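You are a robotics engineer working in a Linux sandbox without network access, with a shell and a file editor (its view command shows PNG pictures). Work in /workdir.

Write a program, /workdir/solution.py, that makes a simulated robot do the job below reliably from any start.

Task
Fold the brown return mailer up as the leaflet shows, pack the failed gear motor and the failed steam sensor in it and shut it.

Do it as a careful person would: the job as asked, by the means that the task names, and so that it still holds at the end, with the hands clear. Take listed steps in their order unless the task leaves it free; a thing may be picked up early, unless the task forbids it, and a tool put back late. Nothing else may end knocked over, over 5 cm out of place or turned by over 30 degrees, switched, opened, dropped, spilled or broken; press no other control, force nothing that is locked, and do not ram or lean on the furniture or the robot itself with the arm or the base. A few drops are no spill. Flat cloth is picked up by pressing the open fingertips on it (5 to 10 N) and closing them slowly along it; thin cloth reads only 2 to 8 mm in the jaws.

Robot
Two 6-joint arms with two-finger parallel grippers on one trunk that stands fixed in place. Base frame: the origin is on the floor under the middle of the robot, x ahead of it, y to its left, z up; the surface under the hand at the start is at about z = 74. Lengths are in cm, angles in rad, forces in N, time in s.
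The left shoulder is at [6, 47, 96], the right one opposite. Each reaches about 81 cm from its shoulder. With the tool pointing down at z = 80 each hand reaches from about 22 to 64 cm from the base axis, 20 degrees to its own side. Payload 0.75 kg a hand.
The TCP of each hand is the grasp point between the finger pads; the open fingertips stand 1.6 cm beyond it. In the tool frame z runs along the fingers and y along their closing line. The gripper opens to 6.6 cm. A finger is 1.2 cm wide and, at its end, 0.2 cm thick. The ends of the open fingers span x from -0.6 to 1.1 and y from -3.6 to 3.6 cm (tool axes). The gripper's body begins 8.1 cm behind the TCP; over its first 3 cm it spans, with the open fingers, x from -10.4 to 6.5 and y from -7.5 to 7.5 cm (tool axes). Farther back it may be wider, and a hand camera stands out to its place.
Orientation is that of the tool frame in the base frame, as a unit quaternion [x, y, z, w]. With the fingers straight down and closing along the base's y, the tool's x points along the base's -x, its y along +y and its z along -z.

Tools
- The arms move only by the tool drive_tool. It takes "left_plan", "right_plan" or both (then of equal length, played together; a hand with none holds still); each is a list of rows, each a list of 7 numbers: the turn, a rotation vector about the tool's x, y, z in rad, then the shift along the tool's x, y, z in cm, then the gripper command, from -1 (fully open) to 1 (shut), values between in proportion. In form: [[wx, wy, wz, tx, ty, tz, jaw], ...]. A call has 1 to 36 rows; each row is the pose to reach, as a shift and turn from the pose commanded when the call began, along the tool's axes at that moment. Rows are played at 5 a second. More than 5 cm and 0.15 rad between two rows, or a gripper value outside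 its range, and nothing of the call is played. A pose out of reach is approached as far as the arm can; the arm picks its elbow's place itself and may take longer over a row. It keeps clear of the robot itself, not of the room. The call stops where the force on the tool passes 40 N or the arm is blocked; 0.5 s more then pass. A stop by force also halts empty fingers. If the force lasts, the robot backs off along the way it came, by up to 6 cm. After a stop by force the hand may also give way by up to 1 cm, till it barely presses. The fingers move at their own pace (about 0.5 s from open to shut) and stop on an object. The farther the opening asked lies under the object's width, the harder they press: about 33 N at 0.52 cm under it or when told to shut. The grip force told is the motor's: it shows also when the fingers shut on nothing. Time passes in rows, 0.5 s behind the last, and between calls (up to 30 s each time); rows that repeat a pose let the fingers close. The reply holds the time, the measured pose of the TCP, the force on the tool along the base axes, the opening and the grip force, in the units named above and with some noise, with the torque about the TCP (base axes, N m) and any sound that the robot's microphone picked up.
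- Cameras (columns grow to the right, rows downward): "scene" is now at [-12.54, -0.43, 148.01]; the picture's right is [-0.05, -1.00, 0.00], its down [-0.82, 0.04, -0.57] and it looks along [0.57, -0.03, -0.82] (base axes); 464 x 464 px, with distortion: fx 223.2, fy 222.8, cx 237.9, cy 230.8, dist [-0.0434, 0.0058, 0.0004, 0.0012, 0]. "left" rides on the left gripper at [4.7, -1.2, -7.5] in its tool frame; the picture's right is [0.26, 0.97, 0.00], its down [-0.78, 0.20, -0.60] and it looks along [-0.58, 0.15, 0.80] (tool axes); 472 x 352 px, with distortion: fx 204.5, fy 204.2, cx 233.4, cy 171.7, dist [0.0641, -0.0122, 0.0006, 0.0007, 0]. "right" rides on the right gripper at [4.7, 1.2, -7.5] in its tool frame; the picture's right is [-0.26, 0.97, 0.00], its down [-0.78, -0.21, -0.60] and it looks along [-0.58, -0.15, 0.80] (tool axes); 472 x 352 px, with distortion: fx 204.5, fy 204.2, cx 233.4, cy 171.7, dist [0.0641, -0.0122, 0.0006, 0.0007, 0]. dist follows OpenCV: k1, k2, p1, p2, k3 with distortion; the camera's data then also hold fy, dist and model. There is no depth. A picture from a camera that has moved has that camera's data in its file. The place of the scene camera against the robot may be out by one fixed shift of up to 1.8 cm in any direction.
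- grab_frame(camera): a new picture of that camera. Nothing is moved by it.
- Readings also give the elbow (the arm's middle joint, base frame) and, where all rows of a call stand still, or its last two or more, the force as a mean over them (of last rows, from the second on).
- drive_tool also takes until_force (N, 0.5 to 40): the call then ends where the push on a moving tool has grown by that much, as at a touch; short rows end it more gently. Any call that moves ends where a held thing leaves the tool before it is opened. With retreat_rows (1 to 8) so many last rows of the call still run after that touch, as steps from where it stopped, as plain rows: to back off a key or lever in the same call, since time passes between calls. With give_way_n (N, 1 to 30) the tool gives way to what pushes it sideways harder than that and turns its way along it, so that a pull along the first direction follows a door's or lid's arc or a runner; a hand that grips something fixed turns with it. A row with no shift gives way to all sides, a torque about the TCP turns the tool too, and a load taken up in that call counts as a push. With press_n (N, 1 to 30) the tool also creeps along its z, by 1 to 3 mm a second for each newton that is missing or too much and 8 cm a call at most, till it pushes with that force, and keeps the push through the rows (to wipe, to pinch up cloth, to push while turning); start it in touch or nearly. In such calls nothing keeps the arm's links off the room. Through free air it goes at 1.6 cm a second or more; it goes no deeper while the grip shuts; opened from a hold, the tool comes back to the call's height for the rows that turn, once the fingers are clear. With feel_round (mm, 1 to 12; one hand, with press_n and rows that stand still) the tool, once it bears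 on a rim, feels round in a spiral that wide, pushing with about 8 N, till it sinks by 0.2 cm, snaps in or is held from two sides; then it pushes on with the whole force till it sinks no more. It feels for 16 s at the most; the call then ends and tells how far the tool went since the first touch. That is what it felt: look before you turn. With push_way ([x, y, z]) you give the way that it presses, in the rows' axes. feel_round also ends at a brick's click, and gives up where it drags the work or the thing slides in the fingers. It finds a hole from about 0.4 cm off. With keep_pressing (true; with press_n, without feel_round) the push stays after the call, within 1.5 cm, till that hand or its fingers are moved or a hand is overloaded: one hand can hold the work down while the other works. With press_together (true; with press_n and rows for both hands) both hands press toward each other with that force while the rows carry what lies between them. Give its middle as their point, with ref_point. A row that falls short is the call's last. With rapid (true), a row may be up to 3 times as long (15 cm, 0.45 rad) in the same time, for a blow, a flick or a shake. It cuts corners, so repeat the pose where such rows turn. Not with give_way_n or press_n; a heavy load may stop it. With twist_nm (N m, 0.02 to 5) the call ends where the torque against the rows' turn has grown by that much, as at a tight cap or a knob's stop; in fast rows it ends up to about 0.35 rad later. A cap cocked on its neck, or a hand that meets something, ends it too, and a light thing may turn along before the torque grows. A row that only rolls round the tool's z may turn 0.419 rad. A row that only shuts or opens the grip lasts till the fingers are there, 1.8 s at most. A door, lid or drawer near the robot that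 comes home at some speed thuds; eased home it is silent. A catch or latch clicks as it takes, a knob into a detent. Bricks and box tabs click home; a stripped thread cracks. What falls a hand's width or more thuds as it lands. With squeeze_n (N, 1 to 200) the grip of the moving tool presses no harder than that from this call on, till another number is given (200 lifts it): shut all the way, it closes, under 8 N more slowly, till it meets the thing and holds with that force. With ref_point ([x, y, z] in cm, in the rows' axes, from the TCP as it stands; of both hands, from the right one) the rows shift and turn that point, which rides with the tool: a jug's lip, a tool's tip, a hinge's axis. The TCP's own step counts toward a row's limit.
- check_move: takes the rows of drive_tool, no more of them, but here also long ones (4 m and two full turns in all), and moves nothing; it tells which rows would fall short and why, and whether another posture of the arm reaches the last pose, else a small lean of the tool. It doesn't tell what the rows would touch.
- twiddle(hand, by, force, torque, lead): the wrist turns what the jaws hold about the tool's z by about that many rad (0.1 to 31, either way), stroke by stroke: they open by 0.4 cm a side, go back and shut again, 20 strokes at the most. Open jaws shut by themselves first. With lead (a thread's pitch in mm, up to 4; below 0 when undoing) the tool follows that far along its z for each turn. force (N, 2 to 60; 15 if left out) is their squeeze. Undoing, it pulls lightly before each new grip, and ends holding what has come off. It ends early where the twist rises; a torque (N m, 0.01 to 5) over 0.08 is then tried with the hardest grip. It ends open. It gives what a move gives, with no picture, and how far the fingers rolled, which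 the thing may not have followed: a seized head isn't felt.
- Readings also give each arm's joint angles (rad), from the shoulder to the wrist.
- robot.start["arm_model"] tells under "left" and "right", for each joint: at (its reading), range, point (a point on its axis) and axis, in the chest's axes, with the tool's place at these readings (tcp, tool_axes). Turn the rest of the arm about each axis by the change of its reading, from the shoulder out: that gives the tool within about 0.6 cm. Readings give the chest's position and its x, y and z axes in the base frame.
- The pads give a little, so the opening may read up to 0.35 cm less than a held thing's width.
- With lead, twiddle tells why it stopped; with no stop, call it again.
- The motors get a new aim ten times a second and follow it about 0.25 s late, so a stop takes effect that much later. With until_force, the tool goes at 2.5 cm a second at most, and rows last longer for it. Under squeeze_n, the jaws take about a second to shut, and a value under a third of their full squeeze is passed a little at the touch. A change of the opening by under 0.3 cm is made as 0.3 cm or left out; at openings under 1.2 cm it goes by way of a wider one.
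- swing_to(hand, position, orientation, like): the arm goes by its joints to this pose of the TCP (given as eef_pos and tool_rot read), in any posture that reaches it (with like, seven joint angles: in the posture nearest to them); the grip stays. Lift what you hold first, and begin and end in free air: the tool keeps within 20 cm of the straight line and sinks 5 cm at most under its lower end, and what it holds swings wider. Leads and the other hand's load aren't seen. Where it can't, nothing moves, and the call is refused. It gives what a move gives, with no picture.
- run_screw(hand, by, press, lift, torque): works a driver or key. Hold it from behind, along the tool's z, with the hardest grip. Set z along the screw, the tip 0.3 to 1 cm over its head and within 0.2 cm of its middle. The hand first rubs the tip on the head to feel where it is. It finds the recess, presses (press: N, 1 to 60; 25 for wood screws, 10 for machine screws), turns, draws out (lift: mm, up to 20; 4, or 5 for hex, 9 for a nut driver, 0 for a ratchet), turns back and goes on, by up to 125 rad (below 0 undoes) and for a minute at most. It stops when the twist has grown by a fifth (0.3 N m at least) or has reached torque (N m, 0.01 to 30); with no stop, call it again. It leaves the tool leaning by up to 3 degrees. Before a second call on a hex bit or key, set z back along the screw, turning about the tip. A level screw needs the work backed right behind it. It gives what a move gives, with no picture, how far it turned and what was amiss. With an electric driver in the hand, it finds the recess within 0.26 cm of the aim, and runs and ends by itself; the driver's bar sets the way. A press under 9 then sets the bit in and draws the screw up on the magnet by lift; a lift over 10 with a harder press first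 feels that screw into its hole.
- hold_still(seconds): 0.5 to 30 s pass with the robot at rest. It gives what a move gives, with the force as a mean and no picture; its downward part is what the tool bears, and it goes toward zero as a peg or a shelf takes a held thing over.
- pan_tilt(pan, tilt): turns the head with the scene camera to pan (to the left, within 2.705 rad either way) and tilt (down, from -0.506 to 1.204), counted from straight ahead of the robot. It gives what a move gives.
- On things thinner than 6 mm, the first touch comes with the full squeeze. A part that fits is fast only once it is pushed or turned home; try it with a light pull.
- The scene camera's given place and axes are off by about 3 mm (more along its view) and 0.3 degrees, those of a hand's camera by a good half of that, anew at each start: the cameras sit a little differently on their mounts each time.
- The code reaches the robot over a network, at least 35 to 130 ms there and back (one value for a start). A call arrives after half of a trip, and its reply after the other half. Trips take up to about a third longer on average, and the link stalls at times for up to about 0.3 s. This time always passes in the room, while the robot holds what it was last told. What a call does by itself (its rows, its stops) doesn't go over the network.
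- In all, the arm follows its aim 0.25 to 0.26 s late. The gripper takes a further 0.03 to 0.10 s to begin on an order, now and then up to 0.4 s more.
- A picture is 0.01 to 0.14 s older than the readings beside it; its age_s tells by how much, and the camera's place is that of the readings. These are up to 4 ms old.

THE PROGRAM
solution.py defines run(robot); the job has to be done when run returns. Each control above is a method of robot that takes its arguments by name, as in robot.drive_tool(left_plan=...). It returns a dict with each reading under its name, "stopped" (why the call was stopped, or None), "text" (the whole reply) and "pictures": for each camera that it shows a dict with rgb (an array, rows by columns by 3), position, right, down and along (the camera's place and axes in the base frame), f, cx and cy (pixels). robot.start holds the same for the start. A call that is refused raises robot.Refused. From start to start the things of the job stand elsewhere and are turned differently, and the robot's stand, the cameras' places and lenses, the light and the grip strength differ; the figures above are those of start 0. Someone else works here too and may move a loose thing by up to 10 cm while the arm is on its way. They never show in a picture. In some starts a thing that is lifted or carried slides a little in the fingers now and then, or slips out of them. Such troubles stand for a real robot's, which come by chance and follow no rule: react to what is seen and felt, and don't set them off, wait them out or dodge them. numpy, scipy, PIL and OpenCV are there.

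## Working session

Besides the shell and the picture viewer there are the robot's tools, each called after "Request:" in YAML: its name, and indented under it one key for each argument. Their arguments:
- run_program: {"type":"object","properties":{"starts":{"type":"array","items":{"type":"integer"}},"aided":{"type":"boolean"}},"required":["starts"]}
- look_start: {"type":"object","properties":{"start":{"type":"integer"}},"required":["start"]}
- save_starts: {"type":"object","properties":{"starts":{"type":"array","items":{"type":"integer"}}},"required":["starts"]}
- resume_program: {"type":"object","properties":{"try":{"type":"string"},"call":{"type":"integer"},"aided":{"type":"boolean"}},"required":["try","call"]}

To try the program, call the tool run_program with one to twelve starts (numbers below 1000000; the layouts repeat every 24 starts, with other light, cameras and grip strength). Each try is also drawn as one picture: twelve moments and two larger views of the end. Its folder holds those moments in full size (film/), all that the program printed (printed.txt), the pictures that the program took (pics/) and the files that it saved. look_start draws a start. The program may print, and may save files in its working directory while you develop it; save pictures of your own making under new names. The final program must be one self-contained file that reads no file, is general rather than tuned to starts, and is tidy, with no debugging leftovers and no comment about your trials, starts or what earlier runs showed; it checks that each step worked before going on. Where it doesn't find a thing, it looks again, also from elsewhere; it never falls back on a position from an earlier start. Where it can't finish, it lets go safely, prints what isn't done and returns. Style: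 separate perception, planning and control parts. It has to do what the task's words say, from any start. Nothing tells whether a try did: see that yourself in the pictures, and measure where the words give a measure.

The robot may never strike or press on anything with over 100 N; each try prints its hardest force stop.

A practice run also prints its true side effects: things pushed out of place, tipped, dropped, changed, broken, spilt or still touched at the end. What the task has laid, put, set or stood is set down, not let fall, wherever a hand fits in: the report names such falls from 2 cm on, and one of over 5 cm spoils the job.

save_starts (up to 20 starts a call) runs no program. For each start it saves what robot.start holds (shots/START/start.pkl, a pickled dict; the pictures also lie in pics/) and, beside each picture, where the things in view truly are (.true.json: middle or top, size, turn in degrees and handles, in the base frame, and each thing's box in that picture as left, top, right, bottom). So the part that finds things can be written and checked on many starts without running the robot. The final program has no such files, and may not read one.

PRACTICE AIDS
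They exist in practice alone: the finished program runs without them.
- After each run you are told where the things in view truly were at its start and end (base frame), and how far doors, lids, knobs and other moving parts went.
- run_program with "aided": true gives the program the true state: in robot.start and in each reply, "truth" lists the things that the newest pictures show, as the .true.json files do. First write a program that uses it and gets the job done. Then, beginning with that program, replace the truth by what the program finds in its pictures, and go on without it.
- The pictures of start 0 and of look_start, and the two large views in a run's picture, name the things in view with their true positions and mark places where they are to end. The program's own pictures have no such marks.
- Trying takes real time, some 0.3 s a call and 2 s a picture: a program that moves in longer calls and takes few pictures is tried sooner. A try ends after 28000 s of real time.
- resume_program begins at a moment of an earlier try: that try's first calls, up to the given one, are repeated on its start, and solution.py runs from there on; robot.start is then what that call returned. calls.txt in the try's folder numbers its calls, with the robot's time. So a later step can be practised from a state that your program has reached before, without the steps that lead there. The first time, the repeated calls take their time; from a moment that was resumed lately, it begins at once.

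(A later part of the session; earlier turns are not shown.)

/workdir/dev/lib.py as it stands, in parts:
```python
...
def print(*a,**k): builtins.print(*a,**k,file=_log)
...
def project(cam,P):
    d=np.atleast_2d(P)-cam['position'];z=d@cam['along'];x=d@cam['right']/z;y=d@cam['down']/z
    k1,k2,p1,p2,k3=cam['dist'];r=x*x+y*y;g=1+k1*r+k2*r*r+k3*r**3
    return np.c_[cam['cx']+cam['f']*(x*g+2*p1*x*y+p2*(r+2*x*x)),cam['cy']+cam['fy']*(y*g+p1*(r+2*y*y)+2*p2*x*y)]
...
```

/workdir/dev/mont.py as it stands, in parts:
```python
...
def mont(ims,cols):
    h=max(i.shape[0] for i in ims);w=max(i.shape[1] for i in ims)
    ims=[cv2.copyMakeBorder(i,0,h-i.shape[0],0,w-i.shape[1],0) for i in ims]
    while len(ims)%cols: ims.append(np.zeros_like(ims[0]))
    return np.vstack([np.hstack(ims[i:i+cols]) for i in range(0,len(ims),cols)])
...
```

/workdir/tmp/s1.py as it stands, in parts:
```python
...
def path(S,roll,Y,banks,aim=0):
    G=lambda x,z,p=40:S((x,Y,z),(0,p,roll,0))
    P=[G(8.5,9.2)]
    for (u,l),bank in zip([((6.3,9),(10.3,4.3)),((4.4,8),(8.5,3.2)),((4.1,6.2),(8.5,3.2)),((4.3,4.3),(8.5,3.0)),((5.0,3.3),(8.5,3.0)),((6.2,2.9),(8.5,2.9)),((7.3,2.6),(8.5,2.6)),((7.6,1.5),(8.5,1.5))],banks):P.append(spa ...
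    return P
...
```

```bash
cd /workdir; ls runs/072_start23 runs/072_start23/pics; cat runs/072_start23/log.txt | tail -40; tail -30 runs/072_start23/calls.txt | cut -c1-260
```

```text
runs/072_start23:
calls.txt
film
film.png
log.txt
pics
printed.txt
solution.py

runs/072_start23/pics:
233_scene.json
233_scene.png
234_left.json
234_left.png
235_right.json
235_right.png
[139] roll (4.3, 4.2) [39.4, 0.6, 74.1] -81.0 t0 F=84 B=87 L=-2 lfe=87 rfe=90 lbe=89 rbe=90 ro=90 rt=93 ri=31 | r tip[ 4.22 -1.11  4.19] F[ 4. -3.  6.] w4.22 g3
  !! 140 ['stopped in row 2 (right hand): the held thing left the tool; the commanded pose is now the measured one']
[141] roll (5.0, 3.2) [39.3, 0.7, 74.2] -81.0 t0 F=84 B=85 lfe=87 rfe=90 lbe=89 rbe=90 ro=90 rt=94 ri=48 | r tip[ 4.94 -0.94  3.18] F[-3.  5. -3.] w3.44 g2
[142] roll (6.2, 3.0) [39.1, 0.7, 74.3] -82.0 t1 F=85 B=85 lfe=87 rfe=90 lbe=89 rbe=90 ro=90 rt=96 ri=64 | r tip[ 6.16 -0.77  3.16] F[ 7. -4.  2.] w2.15 g3
[143] roll (6.9, 3.0) [39.2, 0.8, 74.2] -82.0 t0 F=85 B=84 lfe=87 rfe=90 lbe=89 rbe=90 ro=89 rt=90 ri=72 | r tip[ 6.47 -0.8   3.13] F[-6.  6. -1.] w1.89 g20
[144] squeezed 12 [39.1, 0.6, 74.2] -81.0 t0 F=85 B=84 lfe=87 rfe=89 lbe=89 rbe=89 ro=89 rt=91 ri=73 | r tip[ 7.48 -0.9   3.11] F[-6.  3. -2.] w1.85 g13
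[145] down 0.5 [39.2, 0.6, 74.2] -81.0 t0 F=85 B=85 lfe=87 rfe=89 lbe=89 rbe=89 ro=89 rt=91 ri=73 | r tip[ 7.48 -0.77  2.96] F[  6. -11.  22.] w1.89 g14
[146] down 1.0 [39.2, 0.6, 74.1] -80.0 t0 F=85 B=85 lfe=87 rfe=89 lbe=89 rbe=89 ro=89 rt=91 ri=73 | r tip[ 7.41 -0.71  2.58] F[  5. -11.  23.] w2.0 g13
[147] down 1.4 [39.2, 0.6, 74.1] -80.0 t0 F=85 B=85 lfe=87 rfe=89 lbe=89 rbe=89 ro=89 rt=90 ri=74 | r tip[ 7.32 -0.5   2.21] F[  3. -11.  23.] w2.11 g13
[149] squeezed 20 [38.6, 0.2, 74.3] -81.0 t1 F=85 B=83 L=2 lfe=87 rfe=90 lbe=89 rbe=90 ro=90 rt=70 ri=110 | r tip[ 7.88 -0.4   2.59] F[-7.  7. -3.] w0.85 g18
  !! 150 ['heard: click']
[150] down 0.5 [38.8, 0.2, 74.2] -80.0 t0 F=85 B=84 L=1 lfe=87 rfe=90 lbe=89 rbe=90 ro=90 rt=80 ri=100 | r tip[ 7.89 -0.44  2.17] F[  2. -11.  21.] w0.85 g18
  !! 152 ['stopped in row 13 (left hand): the arm was blocked; the commanded pose is now the measured one']
[152] free [35.1, -7.0, 79.6] -77.0 t17 F=88? B=88 lfe=86 rfe=89 lbe=88 rbe=89 lo=2 ro=90 rt=79 ri=100 lw=-1 rw=-2 | r tip[ 6.77  1.98 12.99] F[-3.  2. -0.] w6.59 g0
[154] released [38.1, -0.9, 74.1] -78.0 t0 F=88 B=88? lfe=86? rfe=89 lbe=88? rbe=89 lo=14? lt=1 li=1 ro=90 rt=80 ri=100 lw=-2 rw=-1 | l tip[19.4  -0.35 15.3 ] F[ 6. -3. -0.] w6.59 g0
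[158] grip [38.1, -0.9, 74.2] -78.0 t0 F=88 B=89 lfe=86? rfe=89 lbe=81 rbe=89 lo=14? lt=1? li=1? ro=90 rt=80 ri=100 lw=-2 rw=-1 | r tip[5.57 5.14 6.76] F[ 2. -5.  2.] w0.18 g33
[163] upright [39.3, 0.1, 74.4] -103.0 t3 F=88 B=89 lfe=86? rfe=89 lbe=81 rbe=89 lo=14? lt=1? li=1? ro=90 rt=80 ri=100 lw=-2 rw=-1 | r tip[5.65 5.28 6.69] F[ 3. -2. 16.] w0.18 g33
[166] lifted [39.7, 0.4, 78.4] -104.0 t2 F=88? B=89 L=-2 lfe=86? rfe=89 lbe=81? rbe=89 lt=1 li=1 ro=90 rt=80 ri=100 lw=-2? rw=-1 | r tip[ 5.91  5.14 10.62] F[ 4. -2. -1.] w0.18 g34
[169] under [39.8, 0.3, 78.4] -104.0 t2 F=88? B=89 L=-2 lfe=86? rfe=89 lbe=81? rbe=89 lt=1 li=1 ro=90 rt=80 ri=100 lw=-2? rw=-1 | l tip[18.94 -1.67  1.07] F[ 1. -3.  3.] w0.0 g26
[171] down [39.7, 0.4, 74.6] -103.0 t3 F=88? B=89 lfe=86 rfe=89 lbe=81? rbe=89 lo=13 lt=7 li=7 ro=90 rt=80 ri=100 lw=-2? rw=-1 | r tip[5.89 5.25 6.8 ] F[-1.  0.  9.] w0.18 g33
[172] up [39.7, 0.3, 74.6] -103.0 t3 F=88? B=89? lfe=89 rfe=89? lbe=89 rbe=89 lo=84 lt=4 li=3 ro=90 rt=80 ri=100 lw=-1 rw=-1 | l tip[ 8.7  -1.39  8.56] F[ 4. -6.  2.] w0.0 g25
[173] roll (6.3, 9) [39.7, 0.3, 74.4] -103.0 t1 F=88? B=89? L=-1 lfe=90 rfe=89? lbe=90 rbe=89 lo=90 lt=29 li=12 ro=90 rt=80 ri=100 lw=-1 rw=-1 | l tip[ 6.35 -1.13  8.75] F[ 4. -6.  4.] w6.14 g0
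[174] roll (4.4, 8) [39.6, 0.3, 74.3] -102.0 t1 F=88? B=89? L=-2 lfe=90 rfe=89? lbe=90 rbe=89 lo=90 lt=63 li=10 ro=90 rt=80 ri=100 lw=-1 rw=-1 | l tip[ 4.54 -1.09  7.59] F[ 5. -5.  4.] w6.14 g0
[175] roll (4.1, 6.0) [39.6, 0.3, 74.2] -102.0 t1 F=89 B=89? L=-2 lfe=90 rfe=89? lbe=90 rbe=89 lo=90 lt=97 li=9 ro=90 rt=80 ri=100 lw=-1? rw=-1 | l tip[ 4.02 -1.48  5.36] F[-0.  3. -3.] w5.03 g2
[176] roll (4.3, 4.2) [39.6, 0.2, 74.2] -103.0 t0 F=89 B=89? L=-2 lfe=90 rfe=89? lbe=90 rbe=89 lo=90 lt=99 li=26 ro=90 rt=80 ri=100 lw=-1? rw=-1 | l tip[ 4.05 -1.56  3.85] F[ 2. -2. -1.] w4.51 g1
[177] roll (5.0, 3.2) [39.7, 0.1, 74.2] -103.0 t0 F=89 B=89? L=-2 lfe=90 rfe=89? lbe=90 rbe=89 lo=90 lt=99 li=45 ro=90 rt=80 ri=100 lw=-1? rw=-1 | l tip[ 5.06 -1.43  2.93] F[ 5. -5.  3.] w3.33 g1
[178] roll (6.2, 3.0) [39.7, 0.1, 74.1] -102.0 t0 F=89 B=89? L=-2 lfe=90 rfe=89? lbe=90 rbe=89 lo=90 lt=99 li=59 ro=90 rt=80 ri=100 lw=-1? rw=-1 | l tip[ 6.04 -1.23  2.69] F[ 5. -4.  3.] w2.29 g5
[179] roll (6.9, 3.0) [39.7, 0.1, 74.1] -102.0 t0 F=89 B=89? L=-2 lfe=89 rfe=89? lbe=89 rbe=89 lo=89 lt=84 li=82 ro=90 rt=80 ri=100 lw=-1? rw=-1 | l tip[ 6.58 -1.22  2.74] F[-6.  6.  1.] w1.78 g16
[180] squeezed 12 [39.7, 0.1, 74.1] -102.0 t0 F=89 B=89? L=-2 lfe=89 rfe=89? lbe=89 rbe=89 lo=89 lt=82 li=86 ro=90 rt=80 ri=100 lw=-1? rw=-1 | l tip[ 7.54 -1.22  2.73] F[-9.  7. -4.] w1.7 g10
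[181] down 0.5 [39.7, 0.1, 74.1] -102.0 t0 F=89 B=89? L=-2 lfe=89 rfe=89? lbe=89 rbe=89 lo=89 lt=81 li=87 ro=90 rt=80 ri=100 lw=-1? rw=-1 | l tip[ 7.53 -1.11  2.53] F[-1. -7. 21.] w1.74 g12
[182] down 1.0 [39.7, 0.1, 74.1] -102.0 t0 F=89 B=89? L=-2 lfe=89 rfe=89? lbe=89 rbe=89 lo=89 lt=81 li=87 ro=90 rt=80 ri=100 lw=-1? rw=-1 | l tip[ 7.48 -1.    2.21] F[ 1. -9. 22.] w1.81 g13
[183] down 1.4 [39.7, 0.1, 74.1] -102.0 t0 F=89 B=89? L=-2 lfe=89 rfe=89? lbe=89 rbe=89 lo=89 lt=79 li=90 ro=90 rt=80 ri=100 lw=-1? rw=-1 | l tip[ 7.48 -0.8   1.75] F[ 0. -9. 22.] w1.81 g13
  !! 184 ['stopped in row 3 (left hand): the held thing left the tool; the commanded pose is now the measured one']
[186] squeezed 20 [39.1, 0.6, 74.6] -103.0 t4 F=89? B=89 lfe=90 rfe=89? lbe=90 rbe=89 lo=90 lt=70 li=110 ro=90 rt=80 ri=100 lw=-1? rw=-1 | l tip[ 7.95 -0.85  2.42] F[-5.  5.  0.] w0.85 g21
[187] down 0.5 [39.3, 0.6, 74.2] -103.0 t0 F=89? B=89 L=-3 lfe=90 rfe=89? lbe=90 rbe=89 lo=90 lt=74 li=107 ro=90 rt=80 ri=100 lw=-1? rw=-1 | l tip[ 7.95 -0.89  1.84] F[  6. -16.  23.] w0.85 g21
  !! 188 ['heard: click']
[188] down 1.0 [39.3, 0.6, 74.2] -103.0 t0 F=89? B=89 L=-3 lfe=90 rfe=89? lbe=90 rbe=89 lo=90 lt=81 li=100 ro=90 rt=80 ri=100 lw=-1? rw=-1 | l tip[ 7.94 -0.82  1.66] F[  7. -18.  27.] w0.85 g22
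  !! 190 ['stopped in row 14 (left hand): the arm was blocked; the commanded pose is now the measured one']
[190] free [35.8, 7.2, 79.6] -108.0 t17 F=89? B=88? L=2 lfe=89 rfe=89? lbe=89 rbe=89 lo=90 lt=81 li=98 ro=90 rt=80 ri=99 lw=-7 rw=-2 | l tip[ 6.74  1.93 12.53] F[-3.  2.  1.] w6.59 g1
[192] released [39.0, 0.3, 74.1] -108.0 t0 F=89 B=89? T=-1 lfe=89 rfe=89? lbe=89 rbe=89? lo=90 lt=81 li=98 ro=90 rt=80 ri=99? rw=-2 | r tip[18.46  0.55 15.57] F[ 6. -3. -0.] w6.59 g0
166 293.8 s drive_tool
167 294.9 s drive_tool
168 295.7 s drive_tool
169 297.7 s drive_tool
170 299.9 s drive_tool
171 300.8 s drive_tool
172 304.4 s drive_tool
173 306.2 s drive_tool
174 307.8 s drive_tool
175 309.6 s drive_tool
176 311.0 s drive_tool
177 312.5 s drive_tool
178 314.0 s drive_tool
179 315.4 s drive_tool
180 316.7 s drive_tool
181 318.1 s drive_tool
182 319.5 s drive_tool
183 321.2 s drive_tool
184 323.3 s drive_tool
185 324.6 s drive_tool
186 326.4 s drive_tool
187 327.9 s drive_tool
188 329.3 s drive_tool
189 330.8 s drive_tool
190 334.1 s drive_tool
191 335.4 s drive_tool
192 339.0 s drive_tool
193 339.1 s grab_frame
194 339.2 s grab_frame
195 339.3 s grab_frame
```

View /workdir/runs/072_start23/film.png

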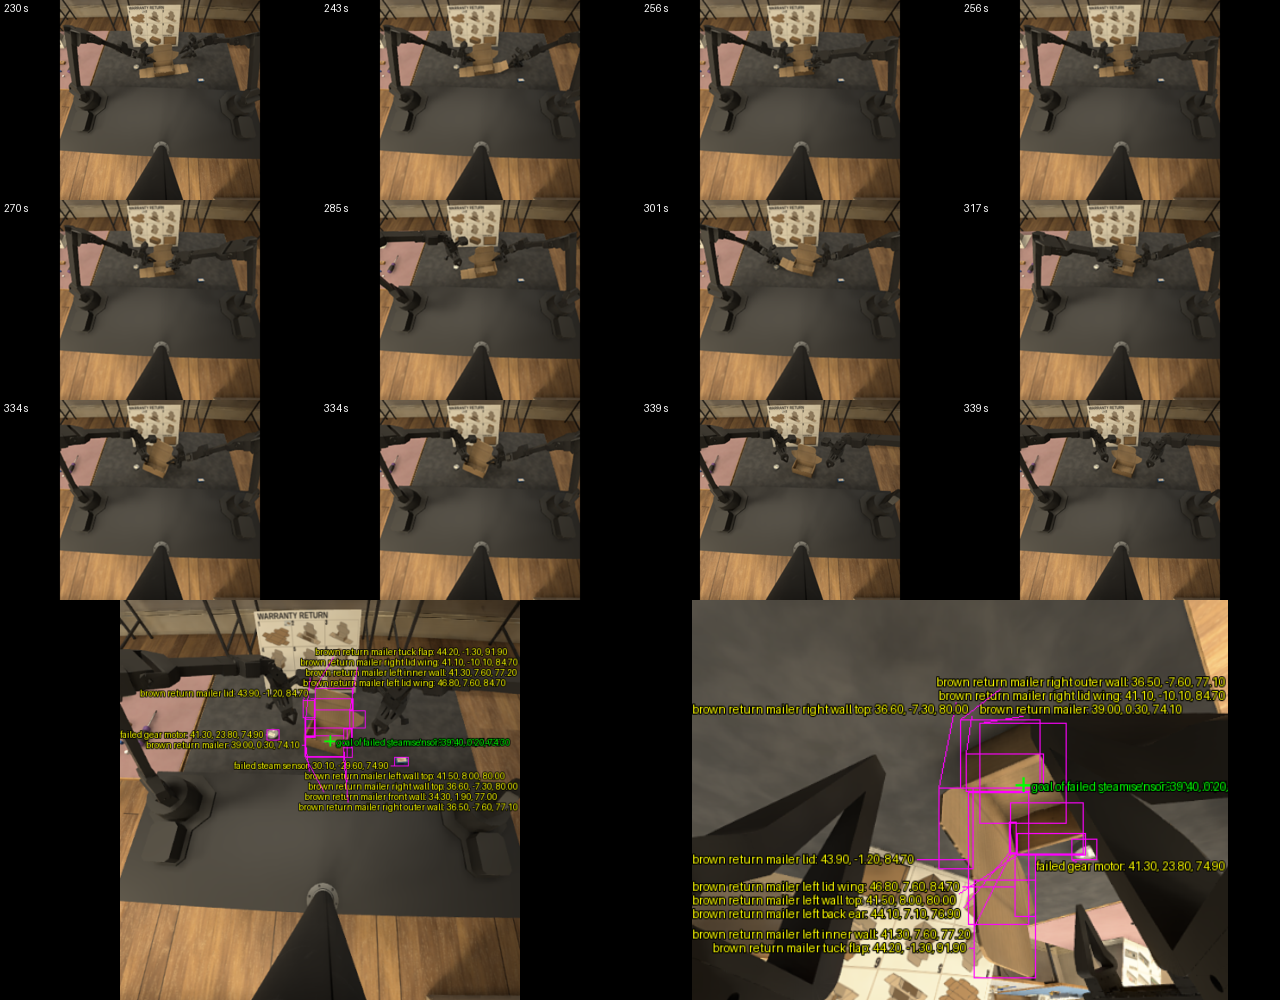

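```bash
cd /workdir; for r in 062 063 064 067 069 070 072; do echo $r $(ls runs/${r}_*/pics/*.png | xargs -n1 basename | tr '\n' ' '); done; cd dev; python mont.py 069 3 1 png 2>&1 | tail -1; python mont.py 069 3 1 _ ; cat ../runs/069_start23/pics/$(ls ../runs/069_start23/pics | grep json | tail -1)
```

```text
062 293_scene.png 325_scene.png 354_scene.png 361_scene.png 368_scene.png
063 349_scene.png 358_scene.png 365_scene.png
064 380_scene.png 382_scene.png
067 052_scene.png 053_left.png 072_scene.png 075_scene.png
069 117_scene.png 118_left.png 156_scene.png 157_right.png 170_scene.png 171_right.png 211_scene.png 212_left.png 236_scene.png 237_left.png 238_right.png
070 229_scene.png 230_left.png 231_right.png
072 233_scene.png 234_left.png 235_right.png
ValueError: max() iterable argument is empty
{"position": [31.02, -25.6, 98.16], "right": [-0.7668, 0.6368, 0.0798], "down": [0.4896, 0.5, 0.7143], "along": [0.4149, 0.5869, -0.6953], "f": 204.5, "cx": 233.4, "cy": 171.7, "fy": 204.2, "dist": [0.0641, -0.0122, 0.0006, 0.0007, 0], "model": "radial", "age_s": 0.09}
```

View /workdir/tmp/a.png

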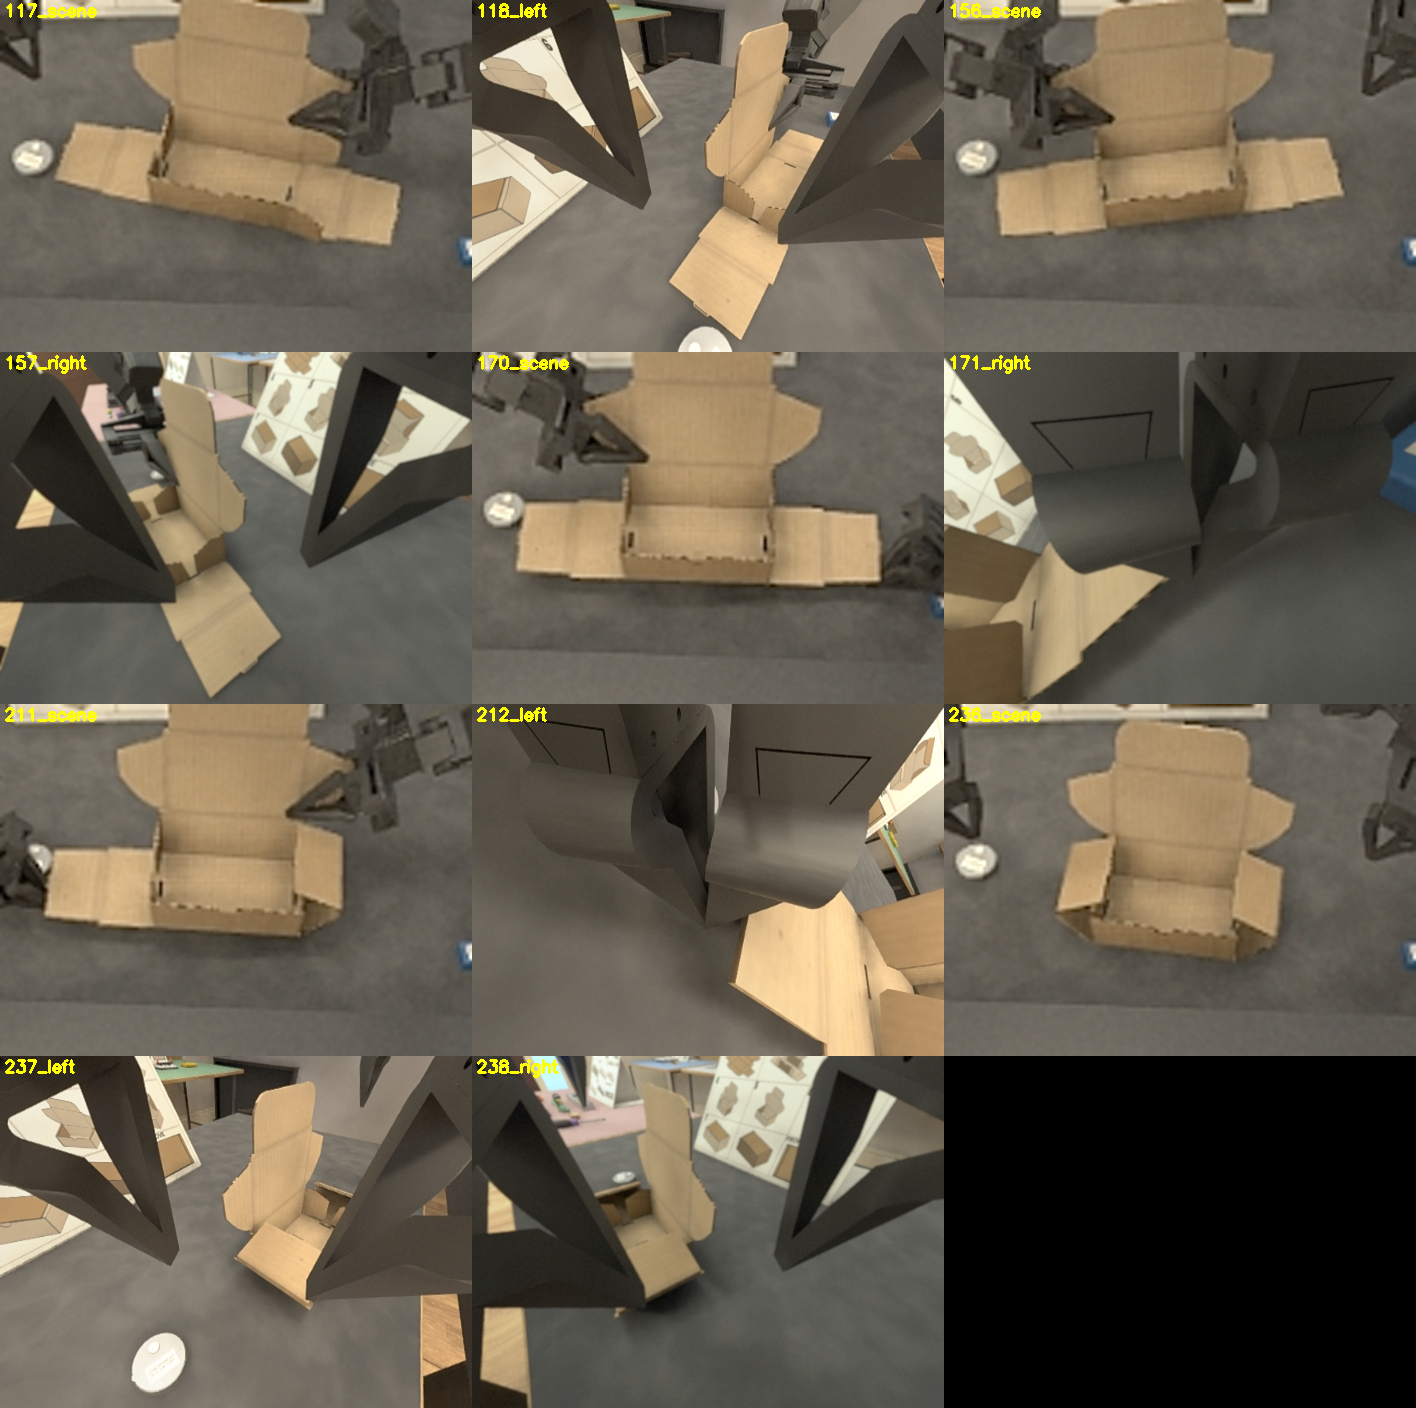

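```bash
cd /workdir/dev; cat > /workdir/tmp/col.py <<'E'
import sys;sys.path.insert(0,'/workdir/dev')
from lib import *
import json,glob
from mont import mont
ims=[]
for n in range(24):
    s=pickle.load(open(f'/workdir/shots/{n}/start.pkl','rb'));c={k:np.array(v) for k,v in s['pictures']['scene'].items()}
    th={x['name']:x for f in glob.glob(f'/workdir/shots/{n}/pics/*scene*.true.json') for x in json.load(open(f))['things']}
    def col(P):
        u=project(c,P).round().astype(int);return np.median(c['rgb'][u[:,1],u[:,0]],0)
    m=th['brown return mailer'];g=np.array([(x,y,0) for x in(-3,0,3) for y in(-3,0,3)])
    card=col(g+m['centre']);T=col(np.array([(x,y,74) for x in range(25,62,3) for y in range(-42,43,3)]))
    print(n,m['centre'],card,T,np.log(card[0]/card[2]*T[2]/T[0]).round(2),(T[0]/T[2]).round(2),s['chest position'],s['head pan, tilt'],c['position'])
    X,Y=np.meshgrid(np.arange(80,14,-0.4),np.arange(62,-62,-0.4),indexing='ij');u=project(c,np.c_[X.ravel(),Y.ravel(),np.full(X.size,74)]).reshape(*X.shape,2).astype('f')
    ims.append(cv2.remap(c['rgb'],u[...,0],u[...,1],1)[...,::-1].copy())
cv2.imwrite('/workdir/tmp/a.png',mont(ims,4))
print(sorted(th))
E
python /workdir/tmp/col.py
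```

```text
0 [35.2, 4.8, 74.1] [183. 141.  96.] [73. 66. 59.] 0.43 1.24 [-0.01, 0.0, 96.01] [-0.054, 0.969] [-12.54  -0.43 148.01]
1 [35.2, -6.2, 74.1] [178. 140.  99.] [85. 79. 74.] 0.45 1.15 [0.01, -0.01, 96.01] [-0.106, 1.051] [-13.19  -0.79 147.38]
2 [39.8, -1.9, 74.1] [168. 139.  97.] [71. 69. 62.] 0.41 1.15 [0.01, -0.0, 95.99] [0.087, 0.775] [-11.27   0.83 149.73]
3 [37.6, 1.9, 74.1] [199. 157. 109.] [85. 79. 72.] 0.44 1.18 [-0.01, -0.01, 96.01] [0.037, 1.19] [-14.37   0.24 146.4 ]
4 [35.3, -12.4, 74.1] [173. 136.  93.] [80. 74. 67.] 0.44 1.19 [-0.0, 0.01, 96.01] [0.038, 1.077] [-13.38   0.29 147.18]
5 [39.4, -3.0, 74.1] [171. 132.  89.] [87. 79. 71.] 0.45 1.23 [0.01, -0.02, 96.02] [0.15, 0.867] [-11.9    1.34 148.88]
6 [35.3, 1.1, 74.1] [127. 103.  70.] [59. 56. 51.] 0.45 1.16 [-0.01, -0.0, 96.0] [0.082, 0.763] [-11.19   0.79 149.85]
7 [36.1, -1.0, 74.1] [154. 127.  84.] [67. 65. 56.] 0.43 1.2 [0.01, -0.01, 96.0] [-0.091, 1.056] [-13.23  -0.67 147.33]
8 [38.1, -0.3, 74.1] [192. 148.  96.] [87. 78. 67.] 0.43 1.3 [-0.01, -0.0, 96.02] [-0.154, 1.023] [-13.02  -1.18 147.59]
9 [35.2, -12.4, 74.1] [159. 124.  83.] [69. 62. 55.] 0.42 1.25 [-0.01, 0.02, 96.01] [-0.119, 1.114] [-13.73  -0.83 146.92]
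10 [37.6, -3.4, 74.1] [152. 124.  89.] [71. 67. 64.] 0.43 1.11 [0.01, -0.0, 95.99] [-0.033, 1.031] [-13.01  -0.25 147.51]
11 [34.9, -4.1, 74.1] [150. 123.  88.] [69. 66. 62.] 0.43 1.11 [0.02, -0.02, 96.03] [-0.065, 1.201] [-14.47  -0.39 146.34]
12 [35.2, -0.9, 74.1] [184. 142.  96.] [80. 72. 64.] 0.43 1.25 [0.01, -0.0, 95.99] [0.093, 1.023] [-12.97   0.72 147.59]
13 [35.2, 7.8, 74.1] [188. 144.  96.] [74. 67. 60.] 0.46 1.23 [0.0, 0.02, 95.99] [0.216, 0.935] [-12.47   1.81 148.3 ]
14 [35.9, -1.8, 74.1] [173. 142.  96.] [79. 76. 67.] 0.42 1.18 [-0.01, 0.0, 96.01] [-0.038, 1.166] [-14.15  -0.25 146.56]
15 [38.3, 6.3, 74.1] [199. 159. 106.] [83. 77. 68.] 0.43 1.22 [0.0, 0.01, 96.02] [-0.161, 0.745] [-11.19  -1.54 150.02]
16 [33.5, 4.6, 74.1] [138. 108.  71.] [56. 51. 44.] 0.42 1.27 [0.0, 0.0, 96.0] [0.136, 1.182] [-14.35   0.87 146.46]
17 [33.5, 5.2, 74.1] [183. 144.  98.] [75. 69. 62.] 0.43 1.21 [0.0, 0.0, 95.99] [0.14, 0.955] [-12.5    1.15 148.13]
18 [38.1, -5.7, 74.1] [168. 133.  90.] [87. 80. 71.] 0.42 1.23 [-0.01, 0.01, 96.01] [0.054, 0.768] [-11.2    0.51 149.8 ]
19 [36.6, -2.9, 74.1] [155. 130.  97.] [70. 70. 68.] 0.44 1.03 [-0.03, 0.02, 95.99] [-0.066, 0.88] [-11.91  -0.58 148.77]
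20 [34.2, -13.4, 74.1] [143. 113.  79.] [66. 61. 56.] 0.43 1.18 [0.0, 0.0, 96.0] [0.112, 0.883] [-11.96   0.99 148.74]
21 [36.6, -8.6, 74.1] [154. 117.  76.] [67. 60. 52.] 0.45 1.29 [0.01, -0.01, 96.01] [-0.061, 0.935] [-12.3   -0.52 148.29]
22 [38.2, -2.6, 74.1] [146. 121.  83.] [66. 65. 58.] 0.44 1.14 [0.01, 0.0, 95.98] [-0.063, 0.747] [-11.09  -0.61 150.  ]
23 [35.1, -1.9, 74.1] [179. 144.  96.] [87. 82. 73.] 0.45 1.19 [0.01, 0.01, 96.01] [0.04, 1.197] [-14.44   0.26 146.36]
['brown return mailer', 'brown return mailer front wall', 'brown return mailer inside', 'brown return mailer left back ear', 'brown return mailer left front ear', 'brown return mailer left inner wall', 'brown return mailer left outer wall', 'brown return mailer left wall top', 'brown return mailer right back ear', 'brown return mailer right front ear', 'brown return mailer right inner wall', 'brown return mailer right lid wing', 'brown return mailer right outer wall', 'brown return mailer right wall top', 'failed gear motor', 'failed steam sensor']
```

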